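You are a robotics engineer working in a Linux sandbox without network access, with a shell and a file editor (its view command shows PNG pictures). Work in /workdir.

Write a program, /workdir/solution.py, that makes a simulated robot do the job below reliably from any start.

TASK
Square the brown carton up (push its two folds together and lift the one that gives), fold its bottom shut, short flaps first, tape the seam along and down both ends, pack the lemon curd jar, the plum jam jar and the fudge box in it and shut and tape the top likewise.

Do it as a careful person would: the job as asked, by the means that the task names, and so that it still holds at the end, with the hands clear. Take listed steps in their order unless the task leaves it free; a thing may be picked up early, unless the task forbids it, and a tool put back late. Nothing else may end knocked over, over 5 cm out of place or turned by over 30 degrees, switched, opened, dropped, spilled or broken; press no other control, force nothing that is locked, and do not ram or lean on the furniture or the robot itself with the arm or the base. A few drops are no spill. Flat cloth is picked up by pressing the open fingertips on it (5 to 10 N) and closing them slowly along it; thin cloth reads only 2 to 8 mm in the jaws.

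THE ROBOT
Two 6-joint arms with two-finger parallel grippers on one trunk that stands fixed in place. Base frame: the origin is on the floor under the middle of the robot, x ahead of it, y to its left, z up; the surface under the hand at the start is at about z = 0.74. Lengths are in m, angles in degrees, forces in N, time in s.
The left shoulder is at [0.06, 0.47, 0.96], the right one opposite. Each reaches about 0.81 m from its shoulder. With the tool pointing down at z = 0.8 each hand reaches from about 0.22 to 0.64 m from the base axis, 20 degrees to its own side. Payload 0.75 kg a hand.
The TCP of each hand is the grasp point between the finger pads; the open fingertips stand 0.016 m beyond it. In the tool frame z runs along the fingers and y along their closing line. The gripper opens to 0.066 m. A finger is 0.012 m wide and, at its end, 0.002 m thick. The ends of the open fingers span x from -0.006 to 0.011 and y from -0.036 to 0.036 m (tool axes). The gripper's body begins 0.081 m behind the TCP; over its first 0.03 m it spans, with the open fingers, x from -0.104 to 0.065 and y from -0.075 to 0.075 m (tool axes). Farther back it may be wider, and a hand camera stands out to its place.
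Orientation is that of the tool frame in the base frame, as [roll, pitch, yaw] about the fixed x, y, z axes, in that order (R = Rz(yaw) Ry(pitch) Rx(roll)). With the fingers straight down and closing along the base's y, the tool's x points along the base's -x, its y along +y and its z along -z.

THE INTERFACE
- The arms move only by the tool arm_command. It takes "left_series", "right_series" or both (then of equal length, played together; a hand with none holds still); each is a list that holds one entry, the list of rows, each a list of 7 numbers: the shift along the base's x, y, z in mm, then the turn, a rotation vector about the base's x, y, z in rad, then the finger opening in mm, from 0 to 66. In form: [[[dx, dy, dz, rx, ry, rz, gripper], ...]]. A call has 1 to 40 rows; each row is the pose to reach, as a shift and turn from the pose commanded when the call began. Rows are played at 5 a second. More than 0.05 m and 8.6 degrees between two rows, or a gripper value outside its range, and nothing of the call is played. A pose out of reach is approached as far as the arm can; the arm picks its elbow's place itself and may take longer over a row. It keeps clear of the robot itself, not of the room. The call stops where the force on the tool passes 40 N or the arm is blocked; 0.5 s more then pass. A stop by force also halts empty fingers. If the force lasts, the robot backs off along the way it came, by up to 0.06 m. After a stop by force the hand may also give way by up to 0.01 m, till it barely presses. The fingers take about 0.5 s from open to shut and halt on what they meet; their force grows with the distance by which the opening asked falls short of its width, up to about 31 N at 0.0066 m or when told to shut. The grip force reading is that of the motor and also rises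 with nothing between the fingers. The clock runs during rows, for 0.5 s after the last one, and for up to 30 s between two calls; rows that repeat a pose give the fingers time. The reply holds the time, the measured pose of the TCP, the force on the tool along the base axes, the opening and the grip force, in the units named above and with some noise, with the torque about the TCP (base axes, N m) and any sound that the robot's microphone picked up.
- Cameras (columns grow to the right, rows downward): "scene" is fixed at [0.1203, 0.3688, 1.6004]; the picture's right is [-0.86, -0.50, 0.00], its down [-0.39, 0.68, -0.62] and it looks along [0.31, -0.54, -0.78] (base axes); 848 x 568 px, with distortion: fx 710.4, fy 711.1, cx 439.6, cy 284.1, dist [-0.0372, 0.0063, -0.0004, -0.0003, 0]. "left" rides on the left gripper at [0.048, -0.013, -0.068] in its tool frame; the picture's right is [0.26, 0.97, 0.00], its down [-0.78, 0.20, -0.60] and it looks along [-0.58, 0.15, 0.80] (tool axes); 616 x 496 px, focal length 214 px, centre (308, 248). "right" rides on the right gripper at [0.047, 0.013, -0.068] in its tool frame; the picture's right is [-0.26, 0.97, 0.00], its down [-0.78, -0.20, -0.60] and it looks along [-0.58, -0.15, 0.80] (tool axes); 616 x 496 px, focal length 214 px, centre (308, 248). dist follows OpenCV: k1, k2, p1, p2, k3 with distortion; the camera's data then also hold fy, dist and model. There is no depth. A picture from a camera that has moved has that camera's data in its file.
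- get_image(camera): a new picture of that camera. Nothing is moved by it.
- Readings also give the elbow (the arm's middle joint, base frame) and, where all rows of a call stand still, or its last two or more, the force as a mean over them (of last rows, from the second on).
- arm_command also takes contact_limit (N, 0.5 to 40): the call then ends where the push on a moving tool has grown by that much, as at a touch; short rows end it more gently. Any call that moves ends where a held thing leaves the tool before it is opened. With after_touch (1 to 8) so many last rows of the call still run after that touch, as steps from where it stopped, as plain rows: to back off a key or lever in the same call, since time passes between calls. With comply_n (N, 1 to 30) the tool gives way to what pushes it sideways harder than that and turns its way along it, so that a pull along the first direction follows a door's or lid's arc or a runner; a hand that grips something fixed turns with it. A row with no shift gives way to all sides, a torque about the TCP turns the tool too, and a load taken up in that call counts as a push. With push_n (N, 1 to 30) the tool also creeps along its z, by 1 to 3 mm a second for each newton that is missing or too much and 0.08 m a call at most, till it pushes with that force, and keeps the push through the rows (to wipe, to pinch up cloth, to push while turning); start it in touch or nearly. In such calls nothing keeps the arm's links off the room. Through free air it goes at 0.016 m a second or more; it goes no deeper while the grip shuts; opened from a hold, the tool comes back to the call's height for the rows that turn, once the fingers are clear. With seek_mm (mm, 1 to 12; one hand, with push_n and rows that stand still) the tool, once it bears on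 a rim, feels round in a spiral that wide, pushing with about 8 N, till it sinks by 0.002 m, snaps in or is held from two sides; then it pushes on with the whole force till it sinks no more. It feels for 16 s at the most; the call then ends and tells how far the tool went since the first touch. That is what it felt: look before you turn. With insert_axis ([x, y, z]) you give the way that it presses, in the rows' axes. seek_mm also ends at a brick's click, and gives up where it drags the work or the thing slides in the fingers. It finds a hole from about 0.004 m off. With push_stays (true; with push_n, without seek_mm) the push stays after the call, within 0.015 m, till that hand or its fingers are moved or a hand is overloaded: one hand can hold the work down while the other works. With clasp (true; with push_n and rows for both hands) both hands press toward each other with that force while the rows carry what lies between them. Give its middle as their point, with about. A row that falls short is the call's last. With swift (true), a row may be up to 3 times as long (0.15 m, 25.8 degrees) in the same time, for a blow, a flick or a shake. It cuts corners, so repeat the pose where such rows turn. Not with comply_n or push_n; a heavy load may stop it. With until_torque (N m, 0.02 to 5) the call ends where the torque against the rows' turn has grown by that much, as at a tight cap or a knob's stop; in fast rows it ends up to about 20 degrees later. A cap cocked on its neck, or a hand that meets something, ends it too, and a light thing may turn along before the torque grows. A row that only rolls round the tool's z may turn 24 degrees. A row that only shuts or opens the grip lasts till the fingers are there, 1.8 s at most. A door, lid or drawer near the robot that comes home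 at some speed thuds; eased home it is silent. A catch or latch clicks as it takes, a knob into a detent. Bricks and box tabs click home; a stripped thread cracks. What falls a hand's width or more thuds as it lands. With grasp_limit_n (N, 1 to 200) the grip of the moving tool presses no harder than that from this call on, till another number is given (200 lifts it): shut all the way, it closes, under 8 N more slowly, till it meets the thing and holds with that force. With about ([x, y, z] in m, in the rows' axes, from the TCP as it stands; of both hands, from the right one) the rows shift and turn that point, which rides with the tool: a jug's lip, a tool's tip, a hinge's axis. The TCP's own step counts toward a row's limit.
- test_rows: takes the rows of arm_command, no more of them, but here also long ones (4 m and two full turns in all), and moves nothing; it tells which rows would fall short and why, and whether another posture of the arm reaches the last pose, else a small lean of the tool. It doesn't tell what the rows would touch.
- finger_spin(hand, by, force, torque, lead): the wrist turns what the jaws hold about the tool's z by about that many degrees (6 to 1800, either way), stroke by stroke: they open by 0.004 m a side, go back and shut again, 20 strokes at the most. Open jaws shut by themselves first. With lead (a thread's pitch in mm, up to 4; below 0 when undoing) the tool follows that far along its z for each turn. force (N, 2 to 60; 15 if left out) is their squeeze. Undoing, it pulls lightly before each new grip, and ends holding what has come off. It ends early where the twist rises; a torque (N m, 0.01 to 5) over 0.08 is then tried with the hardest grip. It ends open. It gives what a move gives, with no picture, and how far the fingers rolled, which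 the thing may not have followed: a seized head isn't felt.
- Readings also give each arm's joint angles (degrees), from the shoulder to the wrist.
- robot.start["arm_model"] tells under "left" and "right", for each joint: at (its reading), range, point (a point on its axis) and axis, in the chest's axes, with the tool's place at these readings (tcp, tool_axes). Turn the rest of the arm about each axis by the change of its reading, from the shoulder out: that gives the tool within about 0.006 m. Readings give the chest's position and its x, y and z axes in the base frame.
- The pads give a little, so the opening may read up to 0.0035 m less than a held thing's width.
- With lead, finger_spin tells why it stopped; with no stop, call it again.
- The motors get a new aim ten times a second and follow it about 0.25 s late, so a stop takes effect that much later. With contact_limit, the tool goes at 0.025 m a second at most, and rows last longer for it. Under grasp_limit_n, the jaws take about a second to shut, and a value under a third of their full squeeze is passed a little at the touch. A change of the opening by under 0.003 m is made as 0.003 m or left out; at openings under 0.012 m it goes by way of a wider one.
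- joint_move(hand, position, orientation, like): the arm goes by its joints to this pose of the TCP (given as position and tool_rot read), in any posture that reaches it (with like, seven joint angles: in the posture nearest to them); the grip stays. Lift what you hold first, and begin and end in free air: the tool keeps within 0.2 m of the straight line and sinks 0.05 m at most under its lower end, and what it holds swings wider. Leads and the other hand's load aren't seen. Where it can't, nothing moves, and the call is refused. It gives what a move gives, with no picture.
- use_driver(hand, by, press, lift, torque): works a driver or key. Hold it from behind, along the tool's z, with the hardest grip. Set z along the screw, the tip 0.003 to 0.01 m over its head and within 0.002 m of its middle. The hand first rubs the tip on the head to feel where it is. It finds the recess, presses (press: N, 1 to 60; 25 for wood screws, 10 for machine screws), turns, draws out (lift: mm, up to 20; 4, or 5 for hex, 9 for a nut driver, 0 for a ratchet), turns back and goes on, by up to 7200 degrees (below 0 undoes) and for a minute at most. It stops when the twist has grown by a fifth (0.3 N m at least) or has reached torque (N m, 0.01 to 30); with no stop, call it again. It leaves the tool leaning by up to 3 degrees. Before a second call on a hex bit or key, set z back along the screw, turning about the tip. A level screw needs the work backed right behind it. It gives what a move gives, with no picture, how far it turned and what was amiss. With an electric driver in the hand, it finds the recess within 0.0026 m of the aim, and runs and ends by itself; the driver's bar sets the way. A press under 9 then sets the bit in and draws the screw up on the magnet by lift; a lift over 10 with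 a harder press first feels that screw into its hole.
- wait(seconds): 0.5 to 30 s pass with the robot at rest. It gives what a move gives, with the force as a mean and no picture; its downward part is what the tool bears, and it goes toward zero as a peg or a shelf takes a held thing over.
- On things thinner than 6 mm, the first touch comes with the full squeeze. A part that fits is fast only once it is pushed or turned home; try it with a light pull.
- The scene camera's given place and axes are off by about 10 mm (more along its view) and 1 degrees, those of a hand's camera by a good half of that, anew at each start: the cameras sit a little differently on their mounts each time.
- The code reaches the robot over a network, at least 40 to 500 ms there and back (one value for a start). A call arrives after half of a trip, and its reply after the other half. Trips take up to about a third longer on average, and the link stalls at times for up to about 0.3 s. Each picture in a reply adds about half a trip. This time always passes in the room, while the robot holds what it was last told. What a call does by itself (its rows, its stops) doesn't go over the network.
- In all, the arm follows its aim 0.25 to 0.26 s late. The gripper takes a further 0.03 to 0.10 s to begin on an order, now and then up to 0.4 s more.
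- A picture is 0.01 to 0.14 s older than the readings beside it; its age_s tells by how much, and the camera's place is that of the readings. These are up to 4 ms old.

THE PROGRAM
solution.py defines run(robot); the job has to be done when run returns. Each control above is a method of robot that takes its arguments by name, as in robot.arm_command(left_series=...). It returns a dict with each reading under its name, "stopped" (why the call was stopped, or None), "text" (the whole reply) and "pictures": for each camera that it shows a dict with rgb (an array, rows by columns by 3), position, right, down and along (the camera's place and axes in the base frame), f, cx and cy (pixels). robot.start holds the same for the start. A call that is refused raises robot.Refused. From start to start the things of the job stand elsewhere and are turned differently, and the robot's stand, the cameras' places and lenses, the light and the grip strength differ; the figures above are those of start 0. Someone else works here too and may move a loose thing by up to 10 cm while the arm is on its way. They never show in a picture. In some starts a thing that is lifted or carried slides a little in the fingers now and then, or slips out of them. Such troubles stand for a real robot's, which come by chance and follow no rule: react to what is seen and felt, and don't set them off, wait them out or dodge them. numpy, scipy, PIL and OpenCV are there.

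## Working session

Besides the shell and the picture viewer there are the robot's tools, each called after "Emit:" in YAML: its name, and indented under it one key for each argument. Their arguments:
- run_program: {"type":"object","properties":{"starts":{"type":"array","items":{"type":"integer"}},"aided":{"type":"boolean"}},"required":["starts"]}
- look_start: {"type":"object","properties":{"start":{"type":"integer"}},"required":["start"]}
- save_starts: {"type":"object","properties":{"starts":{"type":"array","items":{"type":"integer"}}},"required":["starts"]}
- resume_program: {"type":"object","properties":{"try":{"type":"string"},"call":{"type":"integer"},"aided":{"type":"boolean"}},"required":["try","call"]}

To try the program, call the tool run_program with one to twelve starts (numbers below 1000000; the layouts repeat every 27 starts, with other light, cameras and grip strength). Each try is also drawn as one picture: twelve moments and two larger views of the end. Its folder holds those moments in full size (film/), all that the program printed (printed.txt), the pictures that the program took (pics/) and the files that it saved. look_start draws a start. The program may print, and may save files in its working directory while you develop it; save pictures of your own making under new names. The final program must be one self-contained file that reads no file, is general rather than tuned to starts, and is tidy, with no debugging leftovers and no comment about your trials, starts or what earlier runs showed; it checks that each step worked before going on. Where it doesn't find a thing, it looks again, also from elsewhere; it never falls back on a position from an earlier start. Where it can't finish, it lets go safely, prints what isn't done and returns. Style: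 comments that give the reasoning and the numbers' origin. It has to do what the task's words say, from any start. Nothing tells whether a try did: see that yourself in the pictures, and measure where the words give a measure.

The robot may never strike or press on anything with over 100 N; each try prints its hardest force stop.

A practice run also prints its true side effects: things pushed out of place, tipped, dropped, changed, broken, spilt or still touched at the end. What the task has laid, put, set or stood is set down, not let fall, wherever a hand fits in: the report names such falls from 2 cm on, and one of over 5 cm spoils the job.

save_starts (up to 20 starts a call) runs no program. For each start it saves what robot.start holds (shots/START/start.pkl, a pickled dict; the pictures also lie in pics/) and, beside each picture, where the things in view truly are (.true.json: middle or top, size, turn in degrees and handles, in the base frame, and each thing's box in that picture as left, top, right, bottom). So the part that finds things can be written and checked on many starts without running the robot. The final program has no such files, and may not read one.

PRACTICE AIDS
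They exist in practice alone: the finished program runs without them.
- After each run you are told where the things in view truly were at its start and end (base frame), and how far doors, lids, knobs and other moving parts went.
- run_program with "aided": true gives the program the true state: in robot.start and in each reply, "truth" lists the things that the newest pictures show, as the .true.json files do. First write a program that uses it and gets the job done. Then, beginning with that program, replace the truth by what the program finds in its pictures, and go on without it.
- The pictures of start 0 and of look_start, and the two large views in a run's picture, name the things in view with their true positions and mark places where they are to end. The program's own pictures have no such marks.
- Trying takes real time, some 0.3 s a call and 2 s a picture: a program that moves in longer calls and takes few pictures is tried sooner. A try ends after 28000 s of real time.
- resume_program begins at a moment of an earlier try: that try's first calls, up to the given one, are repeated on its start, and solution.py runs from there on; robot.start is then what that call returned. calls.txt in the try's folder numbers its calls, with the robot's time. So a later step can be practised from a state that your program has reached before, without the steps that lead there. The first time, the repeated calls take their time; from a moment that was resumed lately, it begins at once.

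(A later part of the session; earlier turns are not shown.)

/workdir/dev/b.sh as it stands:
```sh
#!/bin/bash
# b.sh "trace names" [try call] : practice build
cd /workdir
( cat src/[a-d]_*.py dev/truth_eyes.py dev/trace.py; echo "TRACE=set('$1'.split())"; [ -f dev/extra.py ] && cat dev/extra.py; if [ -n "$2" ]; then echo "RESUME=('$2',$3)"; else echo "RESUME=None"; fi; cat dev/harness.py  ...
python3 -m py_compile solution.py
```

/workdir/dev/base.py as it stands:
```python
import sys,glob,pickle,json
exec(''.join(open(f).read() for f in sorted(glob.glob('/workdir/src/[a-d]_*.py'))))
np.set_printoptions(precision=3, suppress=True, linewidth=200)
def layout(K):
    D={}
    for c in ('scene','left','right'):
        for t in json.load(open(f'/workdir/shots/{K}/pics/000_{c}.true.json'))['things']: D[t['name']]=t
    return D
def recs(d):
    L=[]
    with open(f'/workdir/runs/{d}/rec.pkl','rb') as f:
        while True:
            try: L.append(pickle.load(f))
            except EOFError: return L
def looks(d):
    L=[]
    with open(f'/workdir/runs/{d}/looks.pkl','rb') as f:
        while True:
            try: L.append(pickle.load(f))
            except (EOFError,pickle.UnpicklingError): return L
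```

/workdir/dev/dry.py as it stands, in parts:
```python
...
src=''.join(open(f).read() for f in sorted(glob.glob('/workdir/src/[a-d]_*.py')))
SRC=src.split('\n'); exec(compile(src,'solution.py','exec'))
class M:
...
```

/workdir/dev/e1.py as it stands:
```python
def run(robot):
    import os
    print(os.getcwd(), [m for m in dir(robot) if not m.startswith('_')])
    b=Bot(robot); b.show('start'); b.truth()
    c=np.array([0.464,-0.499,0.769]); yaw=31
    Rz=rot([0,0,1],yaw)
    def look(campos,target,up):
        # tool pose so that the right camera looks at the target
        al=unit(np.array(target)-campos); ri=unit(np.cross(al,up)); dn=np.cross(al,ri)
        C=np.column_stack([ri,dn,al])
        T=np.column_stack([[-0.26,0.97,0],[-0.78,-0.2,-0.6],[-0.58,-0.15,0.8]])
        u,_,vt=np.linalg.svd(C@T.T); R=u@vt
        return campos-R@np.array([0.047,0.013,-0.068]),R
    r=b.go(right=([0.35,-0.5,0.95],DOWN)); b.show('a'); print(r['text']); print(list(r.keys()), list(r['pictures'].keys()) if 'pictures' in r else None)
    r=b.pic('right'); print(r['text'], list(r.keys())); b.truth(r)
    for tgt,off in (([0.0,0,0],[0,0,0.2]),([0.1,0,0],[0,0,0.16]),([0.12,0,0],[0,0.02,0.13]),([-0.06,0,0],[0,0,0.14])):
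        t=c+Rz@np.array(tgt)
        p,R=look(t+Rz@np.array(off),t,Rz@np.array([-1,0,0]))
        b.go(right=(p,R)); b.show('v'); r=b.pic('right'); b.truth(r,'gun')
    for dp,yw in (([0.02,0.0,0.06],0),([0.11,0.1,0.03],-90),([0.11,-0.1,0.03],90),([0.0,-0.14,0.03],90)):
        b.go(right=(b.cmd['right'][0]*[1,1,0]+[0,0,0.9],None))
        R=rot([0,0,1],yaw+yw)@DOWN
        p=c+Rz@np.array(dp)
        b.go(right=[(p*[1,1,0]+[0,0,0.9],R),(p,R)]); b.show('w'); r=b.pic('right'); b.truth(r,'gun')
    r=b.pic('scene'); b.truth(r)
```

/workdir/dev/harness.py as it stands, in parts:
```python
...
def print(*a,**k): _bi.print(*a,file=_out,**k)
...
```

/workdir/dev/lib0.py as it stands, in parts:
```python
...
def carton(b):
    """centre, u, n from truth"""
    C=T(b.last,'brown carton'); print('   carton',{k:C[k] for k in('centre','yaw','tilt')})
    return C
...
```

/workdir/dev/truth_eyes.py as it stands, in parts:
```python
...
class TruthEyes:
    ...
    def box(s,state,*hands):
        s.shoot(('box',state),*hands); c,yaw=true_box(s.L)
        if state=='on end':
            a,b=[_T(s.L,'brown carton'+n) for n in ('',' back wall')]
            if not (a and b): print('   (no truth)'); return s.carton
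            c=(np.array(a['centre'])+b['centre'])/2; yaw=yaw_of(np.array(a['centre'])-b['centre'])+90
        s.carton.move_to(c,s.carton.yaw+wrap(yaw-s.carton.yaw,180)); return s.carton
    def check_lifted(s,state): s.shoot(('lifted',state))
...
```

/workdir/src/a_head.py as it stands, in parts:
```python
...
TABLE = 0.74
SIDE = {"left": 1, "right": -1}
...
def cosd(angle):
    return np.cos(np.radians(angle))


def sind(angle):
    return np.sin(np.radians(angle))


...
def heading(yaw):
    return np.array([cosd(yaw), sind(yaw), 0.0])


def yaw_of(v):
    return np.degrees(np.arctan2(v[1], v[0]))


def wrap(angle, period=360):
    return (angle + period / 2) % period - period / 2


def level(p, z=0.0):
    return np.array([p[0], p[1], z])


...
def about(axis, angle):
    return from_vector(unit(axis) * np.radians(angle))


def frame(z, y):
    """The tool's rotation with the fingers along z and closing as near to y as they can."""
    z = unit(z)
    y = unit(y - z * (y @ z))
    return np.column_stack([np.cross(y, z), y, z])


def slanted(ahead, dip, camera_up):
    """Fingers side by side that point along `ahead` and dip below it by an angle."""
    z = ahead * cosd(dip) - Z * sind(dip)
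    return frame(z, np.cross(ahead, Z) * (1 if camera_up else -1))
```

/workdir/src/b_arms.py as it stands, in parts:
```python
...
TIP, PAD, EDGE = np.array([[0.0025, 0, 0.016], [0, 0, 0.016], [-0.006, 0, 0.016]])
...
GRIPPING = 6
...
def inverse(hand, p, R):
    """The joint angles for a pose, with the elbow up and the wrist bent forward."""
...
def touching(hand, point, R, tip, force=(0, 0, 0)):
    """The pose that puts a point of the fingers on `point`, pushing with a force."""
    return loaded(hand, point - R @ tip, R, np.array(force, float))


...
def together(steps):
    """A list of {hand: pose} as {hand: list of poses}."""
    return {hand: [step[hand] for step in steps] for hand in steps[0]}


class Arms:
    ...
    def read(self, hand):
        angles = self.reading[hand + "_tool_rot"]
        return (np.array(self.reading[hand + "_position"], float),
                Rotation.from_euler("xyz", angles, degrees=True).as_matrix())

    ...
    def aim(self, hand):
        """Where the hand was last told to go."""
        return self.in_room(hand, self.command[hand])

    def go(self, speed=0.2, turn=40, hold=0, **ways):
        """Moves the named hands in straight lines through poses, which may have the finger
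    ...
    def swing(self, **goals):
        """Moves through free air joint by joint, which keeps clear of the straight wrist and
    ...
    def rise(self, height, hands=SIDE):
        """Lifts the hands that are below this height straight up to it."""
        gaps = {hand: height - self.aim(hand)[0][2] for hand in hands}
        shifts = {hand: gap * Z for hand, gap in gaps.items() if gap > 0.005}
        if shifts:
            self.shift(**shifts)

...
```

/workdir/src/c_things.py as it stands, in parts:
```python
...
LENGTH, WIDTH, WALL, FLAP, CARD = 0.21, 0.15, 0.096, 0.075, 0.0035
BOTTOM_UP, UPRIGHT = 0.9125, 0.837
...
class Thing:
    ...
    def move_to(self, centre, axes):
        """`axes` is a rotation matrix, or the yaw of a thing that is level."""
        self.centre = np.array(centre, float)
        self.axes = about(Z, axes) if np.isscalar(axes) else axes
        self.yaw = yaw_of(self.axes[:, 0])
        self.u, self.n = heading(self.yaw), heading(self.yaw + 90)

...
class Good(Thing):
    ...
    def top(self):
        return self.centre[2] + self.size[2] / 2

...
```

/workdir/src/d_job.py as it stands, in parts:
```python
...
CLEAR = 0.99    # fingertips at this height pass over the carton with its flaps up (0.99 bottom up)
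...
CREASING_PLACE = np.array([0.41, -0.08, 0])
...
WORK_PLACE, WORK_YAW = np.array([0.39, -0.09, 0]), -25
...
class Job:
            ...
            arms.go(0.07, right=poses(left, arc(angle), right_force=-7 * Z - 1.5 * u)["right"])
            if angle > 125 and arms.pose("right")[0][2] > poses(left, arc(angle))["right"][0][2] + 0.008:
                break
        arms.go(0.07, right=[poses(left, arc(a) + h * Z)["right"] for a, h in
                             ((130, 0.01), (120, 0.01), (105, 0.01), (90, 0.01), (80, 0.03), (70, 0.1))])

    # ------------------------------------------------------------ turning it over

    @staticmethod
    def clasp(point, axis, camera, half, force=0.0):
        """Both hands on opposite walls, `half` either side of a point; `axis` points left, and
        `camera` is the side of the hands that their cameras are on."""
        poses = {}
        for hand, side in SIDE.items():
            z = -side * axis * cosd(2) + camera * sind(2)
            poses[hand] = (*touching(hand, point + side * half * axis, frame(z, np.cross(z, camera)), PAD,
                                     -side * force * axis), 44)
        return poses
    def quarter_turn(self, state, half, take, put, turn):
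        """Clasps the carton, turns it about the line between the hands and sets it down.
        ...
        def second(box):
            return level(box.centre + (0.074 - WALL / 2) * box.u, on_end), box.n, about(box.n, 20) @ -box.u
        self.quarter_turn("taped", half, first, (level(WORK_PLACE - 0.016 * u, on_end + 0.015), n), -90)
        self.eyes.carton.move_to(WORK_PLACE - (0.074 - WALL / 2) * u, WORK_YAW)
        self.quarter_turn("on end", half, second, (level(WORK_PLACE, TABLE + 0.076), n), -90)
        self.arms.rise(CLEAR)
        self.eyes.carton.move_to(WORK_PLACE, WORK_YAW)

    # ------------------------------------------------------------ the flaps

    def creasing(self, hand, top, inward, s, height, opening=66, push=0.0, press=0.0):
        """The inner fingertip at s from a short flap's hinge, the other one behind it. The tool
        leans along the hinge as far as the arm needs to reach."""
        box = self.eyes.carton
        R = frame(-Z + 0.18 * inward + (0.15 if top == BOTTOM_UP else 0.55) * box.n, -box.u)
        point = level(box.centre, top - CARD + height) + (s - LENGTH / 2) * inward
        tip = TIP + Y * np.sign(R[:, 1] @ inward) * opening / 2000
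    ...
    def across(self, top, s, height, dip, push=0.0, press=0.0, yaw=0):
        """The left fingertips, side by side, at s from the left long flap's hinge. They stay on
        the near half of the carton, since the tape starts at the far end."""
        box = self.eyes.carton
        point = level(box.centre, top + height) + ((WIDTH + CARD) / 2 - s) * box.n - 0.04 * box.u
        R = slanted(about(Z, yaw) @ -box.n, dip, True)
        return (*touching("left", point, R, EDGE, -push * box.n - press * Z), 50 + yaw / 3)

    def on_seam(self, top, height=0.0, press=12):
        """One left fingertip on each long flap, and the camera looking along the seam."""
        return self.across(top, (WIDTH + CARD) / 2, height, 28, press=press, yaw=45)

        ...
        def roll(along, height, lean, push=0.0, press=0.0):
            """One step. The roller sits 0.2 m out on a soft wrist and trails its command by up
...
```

```bash
cd /workdir && python3 - <<'E'
s=open('src/d_job.py').read()
def rep(a,b,new):
    global s
    i=s.index(a); j=s.index(b,i); s=s[:i]+new+s[j:]
rep('    @staticmethod\n    def clasp','    # ------------------------------------------------------------ the flaps','''    def quarter_turn(self, state, half, take, put, turn, rolls, opening):
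        """Clasps the carton between the fingertips of both hands, turns it about the line between
        them and sets it down.

        `take` is a function of the seen carton that gives the point midway between the hands and
        that line, pointing left; `put` holds both for the end. `rolls` says how far each camera
        starts turned from straight up, and `opening` is that of the right fingers.
        """
        arms, squeeze = self.arms, 8

        def clasp(point, axis, half, force=0.0, f=0.0):
            left, right = (about(axis, roll + f * turn) @ Z for roll in rolls)
            # The left hand dips, or its shoulder would reach its limit.
            tools = {"left": (-axis * cosd(8) - Z * sind(8), left, 0),
                     "right": (axis * cosd(GRIPPING) + right * sind(GRIPPING), right, opening)}
            return {hand: (*touching(hand, point + SIDE[hand] * half * axis, frame(z, np.cross(z, camera)), PAD,
                                     -SIDE[hand] * force * axis), gap) for hand, (z, camera, gap) in tools.items()}

        point, axis = take(self.eyes.carton)
        if arms.aim("left")[0][2] > 0.93:
            arms.swing(**clasp(level(point, 1.0), axis, half + 0.07))
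        arms.go(0.15, **clasp(point + 0.03 * Z, axis, half + 0.07))
        point, axis = take(self.eyes.box(state, "left", "right"))
        arms.go(0.08, **together([clasp(point, axis, half + gap) for gap in (0.03, 0)]))
        arms.go(0.05, **clasp(point, axis, half, squeeze))
        half = (arms.point("left", PAD) - arms.point("right", PAD)) @ axis / 2
        arms.go(0.06, **clasp(point + 0.035 * Z, axis, half, squeeze))
        self.eyes.check_lifted(state)

        def turned(f, height, half=half, force=squeeze):
            """The edge that the carton turns over stays at this height above the table."""
            z = TABLE + height + (point[2] - TABLE) * cosd(90 * f) + (put[0][2] - TABLE) * sind(90 * f)
            spin = about(Z, f * wrap(yaw_of(put[1]) - yaw_of(axis)))
            return clasp(level(point + f * (put[0] - point), z), spin @ axis, half, force, f)
        arms.go(0.1, **together([turned(f, 0.035) for f in np.linspace(0, 1, 13)]))
        self.eyes.check_lifted(state)
        arms.go(0.04, **turned(1, -0.006))
        arms.go(0.06, **together([turned(1, 0, half, 0), turned(1, 0.01, half + 0.05, 0)]))

    def stand_bottom_up(self):
        """A quarter turn by the end walls brings the flaps that face the robot to the top. The
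        right fingertips start one above the other, so that the open carton cannot shear. They
        take it 0.02 m above its middle and 0.025 m toward those flaps, so that the gripper's
        rail clears the table before, and the camera's mount after."""
        def take(box):
            return level(box.centre, TABLE + (WIDTH + CARD) / 2 + 0.02) - 0.025 * box.n, -box.u
        put = level(CREASING_PLACE + 0.02 * X, BOTTOM_UP - WALL / 2 + 0.025), Y
        self.quarter_turn("lying", LENGTH / 2 + CARD, take, put, 90, (-180, -90), 56)
        self.arms.rise(CLEAR)
        self.eyes.carton.move_to(CREASING_PLACE, -90)

    def stand_upright(self):
        """Two quarter turns by the long walls. The taped carton is too stiff for two fingertips
        of one hand to bear at once, so it hangs between two points, which give little hold against
        turning. They lie 0.02 m from its centre of mass (0.06 m from the taped face), on the side
        that goes up: its own weight then turns it the way the hands roll."""
        u, n = heading(WORK_YAW), heading(WORK_YAW + 90)
        half, on_end = WIDTH / 2 + CARD, TABLE + (LENGTH + CARD) / 2

        def first(box):
            return level(box.centre + 0.02 * box.u, BOTTOM_UP - 0.058), box.n

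        def second(box):
            return level(box.centre + (0.08 - WALL / 2) * box.u, on_end), box.n
        put = level(WORK_PLACE - 0.022 * u, on_end + 0.02), n
        self.quarter_turn("taped", half, first, put, -90, (-70, -70), 0)
        self.eyes.carton.move_to(WORK_PLACE - (0.08 - WALL / 2) * u, WORK_YAW)
        self.quarter_turn("on end", half, second, (level(WORK_PLACE, TABLE + 0.082), n), -90, (-70, -70), 0)
        self.arms.rise(CLEAR)
        self.eyes.carton.move_to(WORK_PLACE, WORK_YAW)

''')
s=s.replace("press=press, yaw=45)","press=press, yaw=40)").replace("(WIDTH + CARD) / 2, height, 28,","(WIDTH + CARD) / 2, height, 35,")
open('src/d_job.py','w').write(s)
t=open('dev/dry.py').read()
t=t.replace("exec(compile(src,","import os\nif os.environ.get('WP'): src=src.replace('np.array([0.39, -0.09, 0]), -25','np.array([%s, %s, 0]), %s'%tuple(os.environ['WP'].split()))\nexec(compile(src,")
open('dev/dry.py','w').write(t)
E
for wp in "0.39 -0.09 -25" "0.39 -0.08 -20" "0.39 -0.07 -15" "0.39 -0.09 -15"; do echo $wp; WP="$wp" python3 dev/dry.py all 11 | grep -E "'(tape|stand_up|shut_|pack|spread|stand_b).*reach 0.... q6"|grep -v '!'; done
```

```text
0.39 -0.09 -25
    ('stand_bottom_up', 'left') reach 0.446 q6 60 margin 13 low 0.778
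    ('stand_bottom_up', 'right') reach 0.422 q6 60 margin 22 low 0.748
    ('shut_bottom', 'left') reach 0.534 q6 16 margin 26 low 0.845
    ('shut_bottom', 'right') reach 0.499 q6 15 margin 40 low 0.868
    ('tape', 'left') reach 0.533 q6 15 margin 17 low 0.746
    ('tape', 'right') reach 0.529 q6 26 margin 12 low 0.830
    ('stand_upright', 'left') reach 0.568 q6 77 margin 1 low 0.752
    ('stand_upright', 'right') reach 0.409 q6 50 margin 12 low 0.755
    ('spread_long_flaps', 'left') reach 0.539 q6 29 margin 24 low 0.785
    ('spread_long_flaps', 'right') reach 0.413 q6 25 margin 31 low 0.820
    ('pack', 'left') reach 0.487 q6 51 margin 42 low 0.971
    ('pack', 'right') reach 0.579 q6 42 margin 22 low 0.764
    ('shut_top', 'left') reach 0.571 q6 15 margin 19 low 0.771
    ('shut_top', 'right') reach 0.555 q6 18 margin 30 low 0.792
0.39 -0.08 -20
    ('stand_bottom_up', 'left') reach 0.446 q6 60 margin 13 low 0.778
    ('stand_bottom_up', 'right') reach 0.422 q6 60 margin 22 low 0.748
    ('shut_bottom', 'left') reach 0.512 q6 10 margin 30 low 0.846
    ('shut_bottom', 'right') reach 0.508 q6 20 margin 39 low 0.867
    ('tape', 'left') reach 0.504 q6 10 margin 21 low 0.748
    ('tape', 'right') reach 0.546 q6 24 margin 12 low 0.830
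    ('stand_upright', 'left') reach 0.537 q6 73 margin 7 low 0.753
    ('stand_upright', 'right') reach 0.410 q6 50 margin 13 low 0.755
    ('spread_long_flaps', 'left') reach 0.508 q6 24 margin 30 low 0.786
    ('spread_long_flaps', 'right') reach 0.422 q6 27 margin 35 low 0.820
    ('pack', 'left') reach 0.467 q6 47 margin 42 low 0.970
    ('pack', 'right') reach 0.585 q6 42 margin 20 low 0.764
    ('shut_top', 'left') reach 0.559 q6 12 margin 23 low 0.772
    ('shut_top', 'right') reach 0.576 q6 21 margin 28 low 0.792
0.39 -0.07 -15
    ('stand_bottom_up', 'left') reach 0.446 q6 60 margin 13 low 0.778
    ('stand_bottom_up', 'right') reach 0.422 q6 60 margin 22 low 0.748
    ('shut_bottom', 'left') reach 0.508 q6 5 margin 34 low 0.847
    ('shut_bottom', 'right') reach 0.517 q6 24 margin 38 low 0.867
    ('tape', 'left') reach 0.475 q6 5 margin 18 low 0.750
    ('tape', 'right') reach 0.564 q6 22 margin 13 low 0.830
    ('stand_upright', 'left') reach 0.508 q6 68 margin 11 low 0.753
    ('stand_upright', 'right') reach 0.411 q6 50 margin 13 low 0.755
    ('spread_long_flaps', 'left') reach 0.488 q6 18 margin 36 low 0.787
    ('spread_long_flaps', 'right') reach 0.432 q6 30 margin 41 low 0.819
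    ('pack', 'left') reach 0.445 q6 45 margin 42 low 0.974
    ('pack', 'right') reach 0.591 q6 42 margin 18 low 0.764
    ('shut_top', 'left') reach 0.549 q6 9 margin 18 low 0.772
    ('shut_top', 'right') reach 0.598 q6 25 margin 19 low 0.791
0.39 -0.09 -15
    ('stand_bottom_up', 'left') reach 0.446 q6 60 margin 13 low 0.778
    ('stand_bottom_up', 'right') reach 0.422 q6 60 margin 22 low 0.748
    ('shut_bottom', 'left') reach 0.525 q6 5 margin 31 low 0.845
    ('shut_bottom', 'right') reach 0.505 q6 26 margin 40 low 0.868
    ('tape', 'left') reach 0.485 q6 6 margin 17 low 0.748
    ('tape', 'right') reach 0.555 q6 21 margin 12 low 0.829
    ('stand_upright', 'left') reach 0.519 q6 67 margin 9 low 0.754
    ('stand_upright', 'right') reach 0.411 q6 50 margin 13 low 0.754
    ('spread_long_flaps', 'left') reach 0.500 q6 18 margin 34 low 0.786
    ('spread_long_flaps', 'right') reach 0.420 q6 30 margin 39 low 0.820
    ('pack', 'left') reach 0.461 q6 44 margin 42 low 0.970
    ('pack', 'right') reach 0.577 q6 42 margin 20 low 0.764
    ('shut_top', 'left') reach 0.564 q6 7 margin 17 low 0.771
    ('shut_top', 'right') reach 0.590 q6 26 margin 23 low 0.792
```

```bash
cd /workdir && python3 - <<'E'
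exec(open('dev/base.py').read())
for W in (-25,-21):
  c=np.array([0.39,-0.08,0]);u=heading(W);n=heading(W+90)
  for top in (0.9125,0.837):
    print(W,top)
    for yaw in (20,30,40,50,90):
        o=''
        for dip in (20,24,28,35,50):
            R=slanted(about(Z,yaw)@-n,dip,True); P=touching('left',level(c,top)-0.04*u,R,EDGE,-12*Z); P0=touching('left',level(c,top)-0.04*u,R,EDGE)
            o+=f" {inverse('left',*P0)[5]:.0f}/{inverse('left',*P)[5]:.0f}"
        print('  ',yaw,o)
E
```

```text
-25 0.9125
   20  45/44 42/41 40/40 39/39 46/47
   30  36/34 32/31 29/29 28/28 38/39
   40  28/26 23/22 19/18 16/16 32/33
   50  24/22 17/15 11/9 5/6 28/30
   90  47/46 45/44 43/42 42/42 48/49
-25 0.837
   20  47/46 44/42 40/39 36/36 38/39
   30  41/39 36/34 32/30 26/25 30/30
   40  36/34 31/29 25/23 17/16 22/23
   50  34/32 28/25 21/19 10/8 17/19
   90  49/47 45/44 42/41 39/38 40/41
-21 0.9125
   20  41/40 38/37 36/35 34/34 43/44
   30  32/31 28/27 25/24 23/23 35/37
   40  26/24 20/18 15/13 11/12 30/32
   50  23/21 17/14 10/8 2/4 28/30
   90  51/50 49/48 48/47 47/46 52/53
-21 0.837
   20  44/42 40/39 37/35 32/31 35/35
   30  39/37 33/31 29/27 22/21 26/27
   40  35/33 29/27 23/21 13/12 20/21
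   50  34/31 27/25 21/18 9/7 17/19
   90  52/51 49/48 46/45 43/43 45/45
```

```bash
cd /workdir && sed -i 's/np.array(\[0.39, -0.09, 0\]), -25/np.array([0.39, -0.08, 0]), -22/; s/press=press, yaw=40)/press=press, yaw=30)/; s/(WIDTH + CARD) \/ 2, height, 35,/(WIDTH + CARD) \/ 2 + 0.004, height, 28,/; s/50 + yaw \/ 3)/50 + yaw \/ 2)/' src/d_job.py && python3 dev/dry.py all 11 | grep '!' ; bash dev/b.sh "$(cat dev/tr)"
```

```text
  ! right [('shut_long_flaps', 837), ('shut_bottom', 861)] arms.go(0.06, left=[self.across(top, s, height, 35, push, pr reach 0.331 q [ 46   8   0 125  54  18  20] p [ 0.33 -0.12  0.89]
  ! left [('quarter_turn', 699), ('stand_upright', 730)] arms.go(0.04, **turned(1, -0.006)) reach 0.539 q [  38   65    0   66   92   76 -110] p [ 0.39 -0.03  0.81]
  ! left [('quarter_turn', 700), ('stand_upright', 730)] arms.go(0.06, **together([turned(1, 0, half, 0), turned(1, 0 reach 0.538 q [  37   65    0   66   92   76 -110] p [ 0.4  -0.02  0.81]
```

Emit:
run_program:
  starts: [11,4,3,0]
  aided: true

```text
start 11: the program ran to its end; ended at 181 s after 134 calls; force stops 0; side effects: gift carton is still touched; gift carton right is still touched; gift carton left is still touched; picture: runs/069_start11/film.png
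truly, at the start (base frame, m): brown carton middle [0.494, -0.057, 0.742], turned -88.0 degrees; lemon curd jar middle [0.336, 0.157, 0.772], turned 67.0 degrees; brown carton inside top [0.452, -0.058, 0.818], turned -88.0 degrees; plum jam jar middle [0.69, 0.217, 0.772], turned 40.0 degrees; fudge box middle [0.558, 0.223, 0.757], turned 90.0 degrees; brown carton left bottom flap middle [0.411, -0.029, 0.748], turned to 0.0 degrees (shut 90.0, open 0.0); brown carton front bottom flap middle [0.408, -0.06, 0.742], turned to 0.0 degrees (shut 90.0, open 0.0); brown carton back bottom flap middle [0.413, -0.209, 0.751], turned to 0.0 degrees (shut 90.0, open 0.0); brown carton left wall middle [0.493, -0.027, 0.748], turned to 2.0 degrees (shut 90.0, open 0.0); brown carton right bottom flap middle [0.418, -0.239, 0.744], turned to -0.0 degrees (shut 90.0, open 0.0); brown carton back wall middle [0.499, -0.207, 0.751], turned to 178.0 degrees (shut 90.0, open 0.0); brown carton left top flap middle [0.576, -0.024, 0.748], turned to 0.0 degrees (shut 90.0, open 0.0); brown carton right wall middle [0.5, -0.237, 0.744], turned to 2.0 degrees (shut 90.0, open 0.0); brown carton front top flap middle [0.581, -0.054, 0.742], turned to 0.0 degrees (shut 90.0, open 0.0); brown carton back top flap middle [0.586, -0.204, 0.751], turned to 0.0 degrees (shut 90.0, open 0.0)
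truly, at the end (base frame, m): brown carton middle [0.401, -0.016, 0.761], turned -88.0 degrees; brown carton inside top [0.358, -0.003, 0.836], turned -88.0 degrees; plum jam jar middle [0.362, -0.685, 0.772], turned -74.0 degrees; fudge box middle [0.468, -0.683, 0.757], turned -58.0 degrees; brown carton left wall middle [0.4, 0.015, 0.762], turned to 2.0 degrees (shut 90.0, open 0.0); brown carton right wall middle [0.406, -0.192, 0.797], turned to 2.0 degrees (shut 90.0, open 0.0); brown carton left bottom flap middle [0.317, 0.012, 0.762], turned to 0.0 degrees (shut 90.0, open 0.0); brown carton right bottom flap middle [0.324, -0.195, 0.796], turned to -0.0 degrees (shut 90.0, open 0.0); brown carton back wall middle [0.405, -0.161, 0.797], turned to 178.0 degrees (shut 90.0, open 0.0); brown carton left top flap middle [0.482, 0.018, 0.762], turned to 0.0 degrees (shut 90.0, open 0.0); brown carton front bottom flap middle [0.314, -0.019, 0.761], turned to 0.1 degrees (shut 90.0, open 0.0); brown carton back bottom flap middle [0.319, -0.164, 0.797], turned to 0.0 degrees (shut 90.0, open 0.0); brown carton front top flap middle [0.487, -0.013, 0.761], turned to 0.1 degrees (shut 90.0, open 0.0); brown carton back top flap middle [0.492, -0.159, 0.798], turned to 0.0 degrees (shut 90.0, open 0.0); red tape gun middle [0.549, -0.487, 0.769], turned -13.0 degrees; carton leaflet middle [0.812, -0.106, 0.873], turned -85.0 degrees
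truly, parts that move: brown carton left bottom flap turns from 90 (shut) to 0 (open) degrees: 0 at the start, 0 to 0 on the way, 0 at the end; brown carton front bottom flap turns from 90 (shut) to 0 (open) degrees: 0 at the start, 0 to 0.1 on the way, 0.1 at the end; brown carton back bottom flap turns from 90 (shut) to 0 (open) degrees: 0 at the start, 0 to 0 on the way, 0 at the end; brown carton left wall turns from 90 (shut) to 0 (open) degrees: 2 at the start, 2 to 2 on the way, 2 at the end; brown carton right bottom flap turns from 90 (shut) to 0 (open) degrees: -0 at the start, -0 to -0 on the way, -0 at the end; brown carton back wall turns from 90 (shut) to 0 (open) degrees: 178 at the start, 178 to 178 on the way, 178 at the end; brown carton left top flap turns from 90 (shut) to 0 (open) degrees: 0 at the start, 0 to 0 on the way, 0 at the end; brown carton right wall turns from 90 (shut) to 0 (open) degrees: 2 at the start, 2 to 2 on the way, 2 at the end
<run_path>.Trouble: the flat carton does not open

start 4: the program ran to its end; ended at 148 s after 106 calls; force stops 1, the hardest at 42 N; side effects: gift gun is still touched; picture: runs/069_start4/film.png
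truly, at the start (base frame, m): brown carton middle [0.341, -0.131, 0.742], turned -44.0 degrees; lemon curd jar middle [0.315, 0.182, 0.772], turned -136.0 degrees; brown carton inside top [0.312, -0.161, 0.818], turned -44.0 degrees; plum jam jar middle [0.387, 0.087, 0.772], turned 77.0 degrees; fudge box middle [0.463, 0.229, 0.757], turned 36.0 degrees; brown carton left wall middle [0.319, -0.11, 0.748], turned to 2.0 degrees (shut 90.0, open 0.0); brown carton left bottom flap middle [0.262, -0.169, 0.748], turned to 0.0 degrees (shut 90.0, open 0.0); brown carton left top flap middle [0.377, -0.051, 0.748], turned to 0.0 degrees (shut 90.0, open 0.0); brown carton front bottom flap middle [0.281, -0.193, 0.742], turned to 0.0 degrees (shut 90.0, open 0.0); brown carton front top flap middle [0.401, -0.069, 0.742], turned to 0.0 degrees (shut 90.0, open 0.0); brown carton back wall middle [0.449, -0.235, 0.751], turned to 178.0 degrees (shut 90.0, open 0.0); brown carton back bottom flap middle [0.389, -0.297, 0.751], turned to 0.0 degrees (shut 90.0, open 0.0); brown carton back top flap middle [0.509, -0.173, 0.751], turned to 0.0 degrees (shut 90.0, open 0.0); red tape gun middle [0.422, -0.47, 0.769], turned 20.0 degrees
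truly, at the end (base frame, m): brown carton middle [0.398, -0.034, 0.742], turned -86.0 degrees; lemon curd jar middle [0.467, -0.678, 0.772], turned 179.0 degrees; brown carton inside top [0.356, -0.037, 0.818], turned -86.0 degrees; brown carton right wall middle [0.409, -0.214, 0.744], turned to 2.0 degrees (shut 90.0, open 0.0); brown carton left wall middle [0.396, -0.004, 0.748], turned to 2.0 degrees (shut 90.0, open 0.0); brown carton right top flap middle [0.491, -0.208, 0.744], turned to 0.0 degrees (shut 90.0, open 0.0); brown carton back wall middle [0.407, -0.184, 0.751], turned to 178.0 degrees (shut 90.0, open 0.0); brown carton right bottom flap middle [0.327, -0.219, 0.744], turned to -0.0 degrees (shut 90.0, open 0.0); brown carton left top flap middle [0.478, 0.001, 0.748], turned to 0.0 degrees (shut 90.0, open 0.0); brown carton left bottom flap middle [0.314, -0.009, 0.748], turned to 0.0 degrees (shut 90.0, open 0.0); brown carton back top flap middle [0.493, -0.178, 0.751], turned to 0.0 degrees (shut 90.0, open 0.0); red tape gun middle [0.423, -0.467, 0.772], turned 18.0 degrees; brown carton back bottom flap middle [0.321, -0.189, 0.751], turned to 0.0 degrees (shut 90.0, open 0.0); brown carton front top flap middle [0.484, -0.029, 0.742], turned to 0.1 degrees (shut 90.0, open 0.0); brown carton front bottom flap middle [0.312, -0.04, 0.742], turned to 0.1 degrees (shut 90.0, open 0.0); carton leaflet middle [0.764, -0.245, 0.873], turned -98.0 degrees
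truly, parts that move: brown carton left wall turns from 90 (shut) to 0 (open) degrees: 2 at the start, 2 to 2 on the way, 2 at the end; brown carton left bottom flap turns from 90 (shut) to 0 (open) degrees: 0 at the start, 0 to 0 on the way, 0 at the end; brown carton left top flap turns from 90 (shut) to 0 (open) degrees: 0 at the start, 0 to 0 on the way, 0 at the end; brown carton front bottom flap turns from 90 (shut) to 0 (open) degrees: 0 at the start, 0 to 0.1 on the way, 0.1 at the end; brown carton front top flap turns from 90 (shut) to 0 (open) degrees: 0 at the start, 0 to 0.1 on the way, 0.1 at the end; brown carton back wall turns from 90 (shut) to 0 (open) degrees: 178 at the start, 178 to 178 on the way, 178 at the end; brown carton back bottom flap turns from 90 (shut) to 0 (open) degrees: 0 at the start, 0 to 0 on the way, 0 at the end; brown carton back top flap turns from 90 (shut) to 0 (open) degrees: 0 at the start, 0 to 0 on the way, 0 at the end
<run_path>.Trouble: stopped in row 4 (right hand): the force on the tool passed its limit at 42 N (the readings are from after the stop); the commanded pose is now the measured one

start 3: the program ran to its end; ended at 78 s after 56 calls; force stops 0; side effects: gift jam is still touched; picture: runs/069_start3/film.png
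truly, at the start (base frame, m): lemon curd jar middle [0.385, -0.052, 0.772], turned -82.0 degrees; brown carton inside top [0.468, -0.268, 0.818], turned -95.0 degrees; plum jam jar middle [0.503, 0.044, 0.772], turned -117.0 degrees; fudge box middle [0.31, 0.05, 0.757], turned 42.0 degrees; brown carton back bottom flap middle [0.41, -0.413, 0.751], turned to 0.0 degrees (shut 90.0, open 0.0); brown carton right bottom flap middle [0.411, -0.444, 0.744], turned to -0.0 degrees (shut 90.0, open 0.0); brown carton back wall middle [0.496, -0.421, 0.751], turned to 178.0 degrees (shut 90.0, open 0.0); brown carton front bottom flap middle [0.424, -0.264, 0.742], turned to 0.0 degrees (shut 90.0, open 0.0); brown carton right wall middle [0.493, -0.451, 0.744], turned to 2.0 degrees (shut 90.0, open 0.0); brown carton left bottom flap middle [0.43, -0.234, 0.748], turned to 0.0 degrees (shut 90.0, open 0.0); brown carton left wall middle [0.512, -0.242, 0.748], turned to 2.0 degrees (shut 90.0, open 0.0); brown carton back top flap middle [0.582, -0.429, 0.751], turned to 0.0 degrees (shut 90.0, open 0.0); brown carton right top flap middle [0.575, -0.459, 0.744], turned to -0.0 degrees (shut 90.0, open 0.0); brown carton front top flap middle [0.596, -0.28, 0.742], turned to 0.0 degrees (shut 90.0, open 0.0); red tape gun middle [0.468, -0.609, 0.769], turned -2.0 degrees; brown carton left top flap middle [0.594, -0.25, 0.748], turned to 0.0 degrees (shut 90.0, open 0.0)
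truly, at the end (base frame, m): brown carton middle [0.51, -0.272, 0.742], turned -95.0 degrees; lemon curd jar middle [0.364, -0.936, 0.772], turned 164.0 degrees; brown carton inside top [0.468, -0.268, 0.818], turned -95.0 degrees; plum jam jar middle [0.589, -0.066, 0.772], turned -114.0 degrees; fudge box middle [0.467, -0.828, 0.757], turned -65.0 degrees; brown carton left top flap middle [0.594, -0.25, 0.748], turned to 0.0 degrees (shut 90.0, open 0.0); brown carton left wall middle [0.512, -0.242, 0.748], turned to 2.0 degrees (shut 90.0, open 0.0); brown carton front top flap middle [0.596, -0.28, 0.742], turned to 0.0 degrees (shut 90.0, open 0.0); brown carton left bottom flap middle [0.43, -0.234, 0.748], turned to 0.0 degrees (shut 90.0, open 0.0); brown carton front bottom flap middle [0.424, -0.264, 0.742], turned to 0.0 degrees (shut 90.0, open 0.0); carton leaflet middle [0.811, -0.232, 0.873], turned -86.0 degrees; brown carton back top flap middle [0.582, -0.429, 0.751], turned to 0.0 degrees (shut 90.0, open 0.0); brown carton back wall middle [0.496, -0.421, 0.751], turned to 178.0 degrees (shut 90.0, open 0.0); brown carton back bottom flap middle [0.41, -0.413, 0.751], turned to 0.0 degrees (shut 90.0, open 0.0); brown carton right top flap middle [0.575, -0.459, 0.744], turned to -0.0 degrees (shut 90.0, open 0.0); brown carton right wall middle [0.493, -0.451, 0.744], turned to 2.0 degrees (shut 90.0, open 0.0)
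truly, parts that move: brown carton back bottom flap turns from 90 (shut) to 0 (open) degrees: 0 at the start, 0 to 0 on the way, 0 at the end; brown carton right bottom flap turns from 90 (shut) to 0 (open) degrees: -0 at the start, -0 to -0 on the way, -0 at the end; brown carton back wall turns from 90 (shut) to 0 (open) degrees: 178 at the start, 178 to 178 on the way, 178 at the end; brown carton front bottom flap turns from 90 (shut) to 0 (open) degrees: 0 at the start, 0 to 0 on the way, 0 at the end; brown carton right wall turns from 90 (shut) to 0 (open) degrees: 2 at the start, 2 to 2 on the way, 2 at the end; brown carton left bottom flap turns from 90 (shut) to 0 (open) degrees: 0 at the start, 0 to 0 on the way, 0 at the end; brown carton left wall turns from 90 (shut) to 0 (open) degrees: 2 at the start, 2 to 2 on the way, 2 at the end; brown carton back top flap turns from 90 (shut) to 0 (open) degrees: 0 at the start, 0 to 0 on the way, 0 at the end
<run_path>.Trouble: the fingers missed the plum jam jar

start 0: the program ran to its end; ended at 227 s after 170 calls; force stops 0; side effects: none; picture: runs/069_start0/film.png
truly, at the start (base frame, m): brown carton middle [0.396, -0.131, 0.742], turned -110.0 degrees; lemon curd jar middle [0.314, 0.042, 0.772], turned 162.0 degrees; brown carton inside top [0.356, -0.117, 0.818], turned -110.0 degrees; plum jam jar middle [0.558, 0.129, 0.772], turned -64.0 degrees; fudge box middle [0.434, 0.211, 0.757], turned -163.0 degrees; brown carton left bottom flap middle [0.329, -0.075, 0.748], turned to 0.0 degrees (shut 90.0, open 0.0); brown carton left wall middle [0.406, -0.103, 0.748], turned to 2.0 degrees (shut 90.0, open 0.0); brown carton front bottom flap middle [0.315, -0.102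, 0.742], turned to 0.0 degrees (shut 90.0, open 0.0); brown carton back bottom flap middle [0.264, -0.243, 0.751], turned to 0.0 degrees (shut 90.0, open 0.0); brown carton back wall middle [0.345, -0.272, 0.751], turned to 178.0 degrees (shut 90.0, open 0.0); brown carton left top flap middle [0.484, -0.131, 0.748], turned to 0.0 degrees (shut 90.0, open 0.0); brown carton front top flap middle [0.477, -0.16, 0.742], turned to 0.0 degrees (shut 90.0, open 0.0); brown carton back top flap middle [0.426, -0.301, 0.751], turned to 0.0 degrees (shut 90.0, open 0.0)
truly, at the end (base frame, m): brown carton middle [0.384, 0.178, 0.742], turned -94.0 degrees; lemon curd jar middle [0.361, -0.825, 0.772], turned 41.0 degrees; brown carton inside top [0.342, 0.181, 0.818], turned -94.0 degrees; plum jam jar middle [0.472, -0.714, 0.772], turned -179.0 degrees; fudge box middle [0.356, -0.713, 0.757], turned 42.0 degrees; brown carton back wall middle [0.373, 0.037, 0.796], turned to 160.3 degrees (shut 90.0, open 0.0); brown carton left wall middle [0.386, 0.213, 0.771], turned to 19.7 degrees (shut 90.0, open 0.0); brown carton back top flap middle [0.459, 0.031, 0.796], turned to 0.0 degrees (shut 90.0, open 0.0); brown carton back bottom flap middle [0.286, 0.044, 0.796], turned to -0.2 degrees (shut 90.0, open 0.0); brown carton left bottom flap middle [0.304, 0.219, 0.771], turned to 0.2 degrees (shut 90.0, open 0.0); brown carton left top flap middle [0.469, 0.207, 0.771], turned to 0.2 degrees (shut 90.0, open 0.0); brown carton right bottom flap middle [0.288, 0.009, 0.768], turned to 1.1 degrees (shut 90.0, open 0.0); brown carton front top flap middle [0.47, 0.171, 0.742], turned to 0.7 degrees (shut 90.0, open 0.0); brown carton front bottom flap middle [0.298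, 0.185, 0.742], turned to 0.1 degrees (shut 90.0, open 0.0)
truly, parts that move: brown carton left bottom flap turns from 90 (shut) to 0 (open) degrees: 0 at the start, 0 to 0.2 on the way, 0.2 at the end; brown carton left wall turns from 90 (shut) to 0 (open) degrees: 2 at the start, 2 to 84.2 on the way, 19.7 at the end; brown carton front bottom flap turns from 90 (shut) to 0 (open) degrees: 0 at the start, 0 to 0.1 on the way, 0.1 at the end; brown carton back bottom flap turns from 90 (shut) to 0 (open) degrees: 0 at the start, -0.2 to 0 on the way, -0.2 at the end; brown carton back wall turns from 90 (shut) to 0 (open) degrees: 178 at the start, 95.8 to 178 on the way, 160.3 at the end; brown carton left top flap turns from 90 (shut) to 0 (open) degrees: 0 at the start, 0 to 0.2 on the way, 0.2 at the end; brown carton front top flap turns from 90 (shut) to 0 (open) degrees: 0 at the start, 0 to 0.7 on the way, 0.7 at the end; brown carton back top flap turns from 90 (shut) to 0 (open) degrees: 0 at the start, 0 to 0 on the way, 0 at the end
<run_path>.Trouble: the right hand cannot reach [0.3  0.11 1.02]
```

```bash
cd /workdir && for s in 11 0 4; do echo == $s; grep -E "square_up|pushing|slide_flat" runs/069_start$s/out.txt | grep '^\[' | cut -c1-200 | tail -32; done; tail -12 runs/069_start3/out.txt | cut -c1-200
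```

```text
== 11
[108] slide_flat:576 r [ 492 -135  886] e[-3 -3 -1] F[-10  -9  -2] w66  C[0.494, -0.057, 0.742] y-88 t0 lw=2 
[109] slide_flat:577 r [ 492 -133  786] e[-3 -1  4] F[2 1 2] w66  C[0.494, -0.057, 0.742] y-88 t0 lw=2 
[110] slide_flat:578 r [ 490 -135  771] e[ 2  2 21] F[-7 -7 22] w65  C[0.495, -0.056, 0.742] y-88 t0 lw=2 
[111] slide_flat:581 r [ 403 -110  771] e[20 -4 19] F[ 9  3 17] w66  C[0.41, -0.03, 0.742] y-87 t0 lw=2 
[112] slide_flat:584 r [ 399 -114  897] e[ -4  -4 -14] F[ 1  0 -5] w66  C[0.402, -0.036, 0.742] y-87 t0 lw=2 
[115] square_up:611 l [394  97 854] e[-3  4  0] F[-4  3  3] w0 r [ 416 -314  851] e[-3  0 -3] F[ 8  1 -3] w0  C[0.402, -0.036, 0.742] y-87 t0 lw=2 
[119] square_up:614 l [397  95 777] e[-1  2  4] F[0 0 3] w0 r [ 416 -314  780] e[-3  0  6] F[0 0 2] w0  C[0.402, -0.036, 0.742] y-87 t0 lw=2 
[120] square_up:615 l [394  98 752] e[0 1 9] F[-5  6 12] w0 r [ 413 -316  755] e[-2  1  8] F[-2 -3  8] w0  C[0.402, -0.036, 0.742] y-87 t0 lw=2 
[121] square_up:624 r [ 413 -316  763] e[-6 -1 -3] F[ 4  0 -5] w0  C[0.402, -0.036, 0.742] y-87 t0 lw=2 
[122] square_up:624 r [ 414 -315  763] e[-5 -1  0] F[ 2  0 -1] w0  C[0.402, -0.036, 0.742] y-87 t0 lw=2 
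[123] square_up:624 r [ 415 -314  764] e[-4  0  4] F[ 0 -1  1] w0  C[0.402, -0.036, 0.742] y-87 t0 lw=2 
[124] square_up:624 r [ 415 -314  761] e[-4  0  5] F[-3 -1  3] w0  C[0.402, -0.036, 0.742] y-87 t0 lw=2 
[125] square_up:624 r [ 415 -314  760] e[-4  0  5] F[-2 -1  3] w0  C[0.402, -0.036, 0.742] y-87 t0 lw=2 
[126] square_up:624 r [ 413 -304  759] e[-5 -2  4] F[-4 -1  3] w0  C[0.402, -0.035, 0.742] y-87 t0 lw=2 
[127] square_up:624 r [ 410 -289  759] e[-6 -4  3] F[-5 -3  4] w0  C[0.403, -0.019, 0.742] y-88 t0 lw=2 
[128] square_up:624 r [ 410 -289  759] e[-5 -4  2] F[-4 -2  2] w0  C[0.403, -0.019, 0.742] y-88 t0 lw=2 
[129] square_up:624 r [ 410 -289  759] e[-5 -4  1] F[-4 -1  0] w0  C[0.403, -0.019, 0.742] y-88 t0 lw=2 
[130] square_up:624 r [ 410 -289  759] e[-6 -4 -1] F[-2 -1 -2] w0  C[0.403, -0.019, 0.742] y-88 t0 lw=2 
[131] square_up:624 r [ 410 -289  759] e[-6 -4 -2] F[ 0  0 -3] w0  C[0.403, -0.019, 0.742] y-88 t0 lw=2 
[132] square_up:642 l [393  98 754] e[20 24 -5] F[ 4 11  4] w0 r [ 403 -288  759] e[  7 -28  -6] F[  8 -15  -2] w0  C[0.401, -0.02, 0.742] y-89 t0 lw=2 
[133] square_up:643 l [393  99 754] e[17 21 -4] F[ 2 11  5] w0 r [ 405 -280  826] e[  9 -34  -6] F[  1 -16  -3] w0  C[0.401, -0.017, 0.761] y-88 t11 lw=2 
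[134] square_up:643 l [392 100 753] e[ 27  35 -10] F[ 1 17  3] w0 r [ 405 -278  826] e[ 18 -46  -7] F[  0 -23  -1] w0  C[0.401, -0.016, 0.761] y-88 t11 lw=2 
== 0
[106] slide_flat:576 r [ 365 -208  878] e[-6 -5 -8] F[ 1  0 -4] w66  C[0.396, -0.131, 0.742] y-110 t0 lw=2 
[107] slide_flat:577 r [ 370 -205  788] e[-1 -2  6] F[1 2 3] w66  C[0.396, -0.131, 0.742] y-110 t0 lw=2 
[108] slide_flat:578 r [ 367 -207  768] e[ 0  0 10] F[ 0 -1 12] w66  C[0.396, -0.131, 0.742] y-110 t0 lw=2 
[109] slide_flat:581 r [ 399 -112  766] e[ 4 -7 10] F[ -6 -10  15] w66  C[0.403, -0.029, 0.742] y-92 t0 lw=2 
[110] slide_flat:584 r [ 395 -115  891] e[ -5  -3 -15] F[ 0  1 -5] w66  C[0.401, -0.031, 0.742] y-92 t0 lw=2 
[113] square_up:611 l [403 102 855] e[-5  4  1] F[-6  4  2] w0 r [ 390 -310  853] e[-4  0 -1] F[ 6  0 -3] w0  C[0.401, -0.031, 0.742] y-92 t0 lw=2 
[117] square_up:614 l [408  98 780] e[0 1 6] F[1 0 2] w0 r [ 390 -309  780] e[-3  0  6] F[0 0 3] w0  C[0.401, -0.031, 0.742] y-92 t0 lw=2 
[118] square_up:615 l [403 103 749] e[-1  1  6] F[-1  1  5] w0 r [ 384 -312  753] e[-6  0  5] F[-4  0  3] w0  C[0.401, -0.031, 0.742] y-92 t0 lw=2 
[119] square_up:624 r [ 386 -312  762] e[-8 -2 -4] F[ 2  1 -6] w0  C[0.401, -0.031, 0.742] y-92 t0 lw=2 
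[120] square_up:624 r [ 386 -312  763] e[-7 -2 -1] F[ 0  1 -2] w0  C[0.401, -0.031, 0.742] y-92 t0 lw=2 
[121] square_up:624 r [ 388 -311  763] e[-6 -1  2] F[-1  0  1] w0  C[0.401, -0.031, 0.742] y-92 t0 lw=2 
[122] square_up:624 r [ 388 -310  762] e[-6 -1  4] F[-4  0  4] w0  C[0.401, -0.031, 0.742] y-92 t0 lw=2 
[123] square_up:624 r [ 388 -310  760] e[-6 -1  4] F[-4 -1  4] w0  C[0.401, -0.031, 0.742] y-92 t0 lw=2 
[124] square_up:624 r [ 388 -299  760] e[-6 -1  4] F[-4 -1  4] w0  C[0.401, -0.031, 0.742] y-92 t0 lw=2 
[125] square_up:624 r [ 387 -283  760] e[-6 -3  3] F[-4 -1  3] w0  C[0.403, -0.018, 0.742] y-92 t0 lw=2 
[126] square_up:642 l [397  97 754] e[19 22 -4] F[8 6 0] w0 r [ 384 -277  760] e[  7 -19  -2] F[  5 -10  -1] w0  C[0.403, -0.012, 0.742] y-93 t0 lw=2 
[127] square_up:643 l [396  97 754] e[14 17 -2] F[5 6 0] w0 r [ 377 -259  826] e[  0 -15  -7] F[-1 -7 -4] w0  C[0.4, -0.012, 0.742] y-95 t0 lw=29 
[128] square_up:646 l [396  98 754] e[0 0 4] F[ 3 -2  3] w0 r [ 386 -146  904] e[-2 -6  0] F[-6 -5  2] w0  C[0.397, -0.014, 0.743] y-95 t1 lw=84 
[129] square_up:648 l [396  98 754] e[-4  0 -1] F[ 6 -4 -3] w0 r [ 386 -145  902] e[ 0 -5  3] F[-4 -5  4] w0  C[0.398, -0.014, 0.743] y-95 t0 lw=84 
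[130] square_up:649 l [406 252 967] e[-2 -1 -7] F[ 1 -1 -5] w0  C[0.378, 0.128, 0.742] y-92 t0 rbf=1 lw=28 
[131] square_up:652 r [385 -99 892] e[-5 -4  0] F[-5 -5  1] w0  C[0.378, 0.128, 0.742] y-92 t0 rbf=1 lw=28 
[132] square_up:655 r [384 -77 874] e[-4 -5 -2] F[-5 -5  2] w0  C[0.378, 0.128, 0.742] y-92 t0 rbf=1 lw=28 
[133] square_up:655 r [383 -54 861] e[-6 -4 -1] F[-6 -5  3] w0  C[0.378, 0.128, 0.742] y-92 t0 rbf=1 lw=28 
[134] square_up:655 r [384 -42 851] e[-5 -5 -1] F[-5 -6  2] w0  C[0.378, 0.128, 0.742] y-92 t0 rbf=1 lw=28 
[135] square_up:655 r [384 -32 839] e[-4 -5 -1] F[-6 -6  2] w0  C[0.378, 0.128, 0.742] y-92 t0 rbf=1 lw=28 
[136] square_up:655 r [384 -23 826] e[-4 -6 -2] F[-5 -6  4] w0  C[0.378, 0.128, 0.742] y-92 t0 rbf=1 lw=27 
[137] square_up:655 r [386 -15 813] e[-3 -7 -2] F[-5 -6  3] w0  C[0.377, 0.135, 0.742] y-91 t0 rbf=1 lw=22 
[138] square_up:658 r [ 388 -186  987] e[ -3  -1 -11] F[ 1  1 -5] w0  C[0.377, 0.135, 0.742] y-91 t0 lw=21 rbf=1 
== 4
[86] slide_flat:576 r [ 404 -210  886] e[-3 -3  2] F[-5 -4 -1] w66  lw=2 
[87] slide_flat:576 r [ 390 -186  889] e[-3 -3  2] F[-6 -4  0] w66  lw=2 
[88] slide_flat:577 r [ 393 -184  788] e[-1 -1  6] F[2 1 2] w66  lw=2 
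[89] slide_flat:578 r [ 389 -187  768] e[ 2  1 12] F[-2 -2 16] w65  lw=2 
[90] slide_flat:581 r [ 400 -108  768] e[10 -7 13] F[-4 -8 14] w65  lw=2 
[91] slide_flat:584 r [ 397 -111  895] e[ -3  -3 -13] F[ 1  0 -4] w66  lw=2 
[94] slide_flat:576 r [ 399 -116  878] e[-2 -1 -9] F[ 8  8 -1] w66  lw=2 
[95] slide_flat:577 r [ 399 -115  787] e[-2  0  5] F[1 1 2] w66  lw=2 
[96] slide_flat:578 r [ 397 -118  768] e[ 2  3 14] F[-3 -3 16] w65  lw=2 
[97] slide_flat:581 r [ 399 -110  768] e[12 -7 13] F[-1 -6 14] w66  lw=2 
[98] slide_flat:584 r [ 396 -112  893] e[ -3  -3 -15] F[-1  1 -4] w66  lw=2 
[101] square_up:611 l [387  99 854] e[-4  4  0] F[-4  2  2] w0 r [ 417 -311  852] e[-3  1 -2] F[ 7  1 -3] w0  lw=2 
[105] square_up:614 l [390  95 779] e[-1  1  6] F[ 1 -1  2] w0 r [ 419 -309  783] e[-1  3  9] F[-4  0  9] w0  C[0.398, -0.034, 0.742] y-86 t0 lw=2 
[106] TROUBLE in ['square_up', 'work'] 615 stopped in row 4 (right hand): the force on the tool passed its limit at 42 N (the readings are from after the stop); the commanded pose is now the measured 
[106] square_up:615 l [387 100 753] e[0 0 0] F[ 3 -2 -4] w0 r [ 423 -305  780] e[0 0 0] F[-1  1  1] w10  C[0.398, -0.034, 0.742] y-86 t0 lw=2 
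  File "solution.py", line 1087, in work
    self.clear_goods()
    ~~~~~~~~~~~~~~~~^^
  File "solution.py", line 546, in clear_goods
    self.move_good(*plan)
    ~~~~~~~~~~~~~~^^^^^^^
  File "solution.py", line 486, in move_good
    pose = self.pick(hand, name, pose)
  File "solution.py", line 469, in pick
    raise Trouble(f"the fingers missed the {name}")
<run_path>.Trouble: the fingers missed the plum jam jar
```

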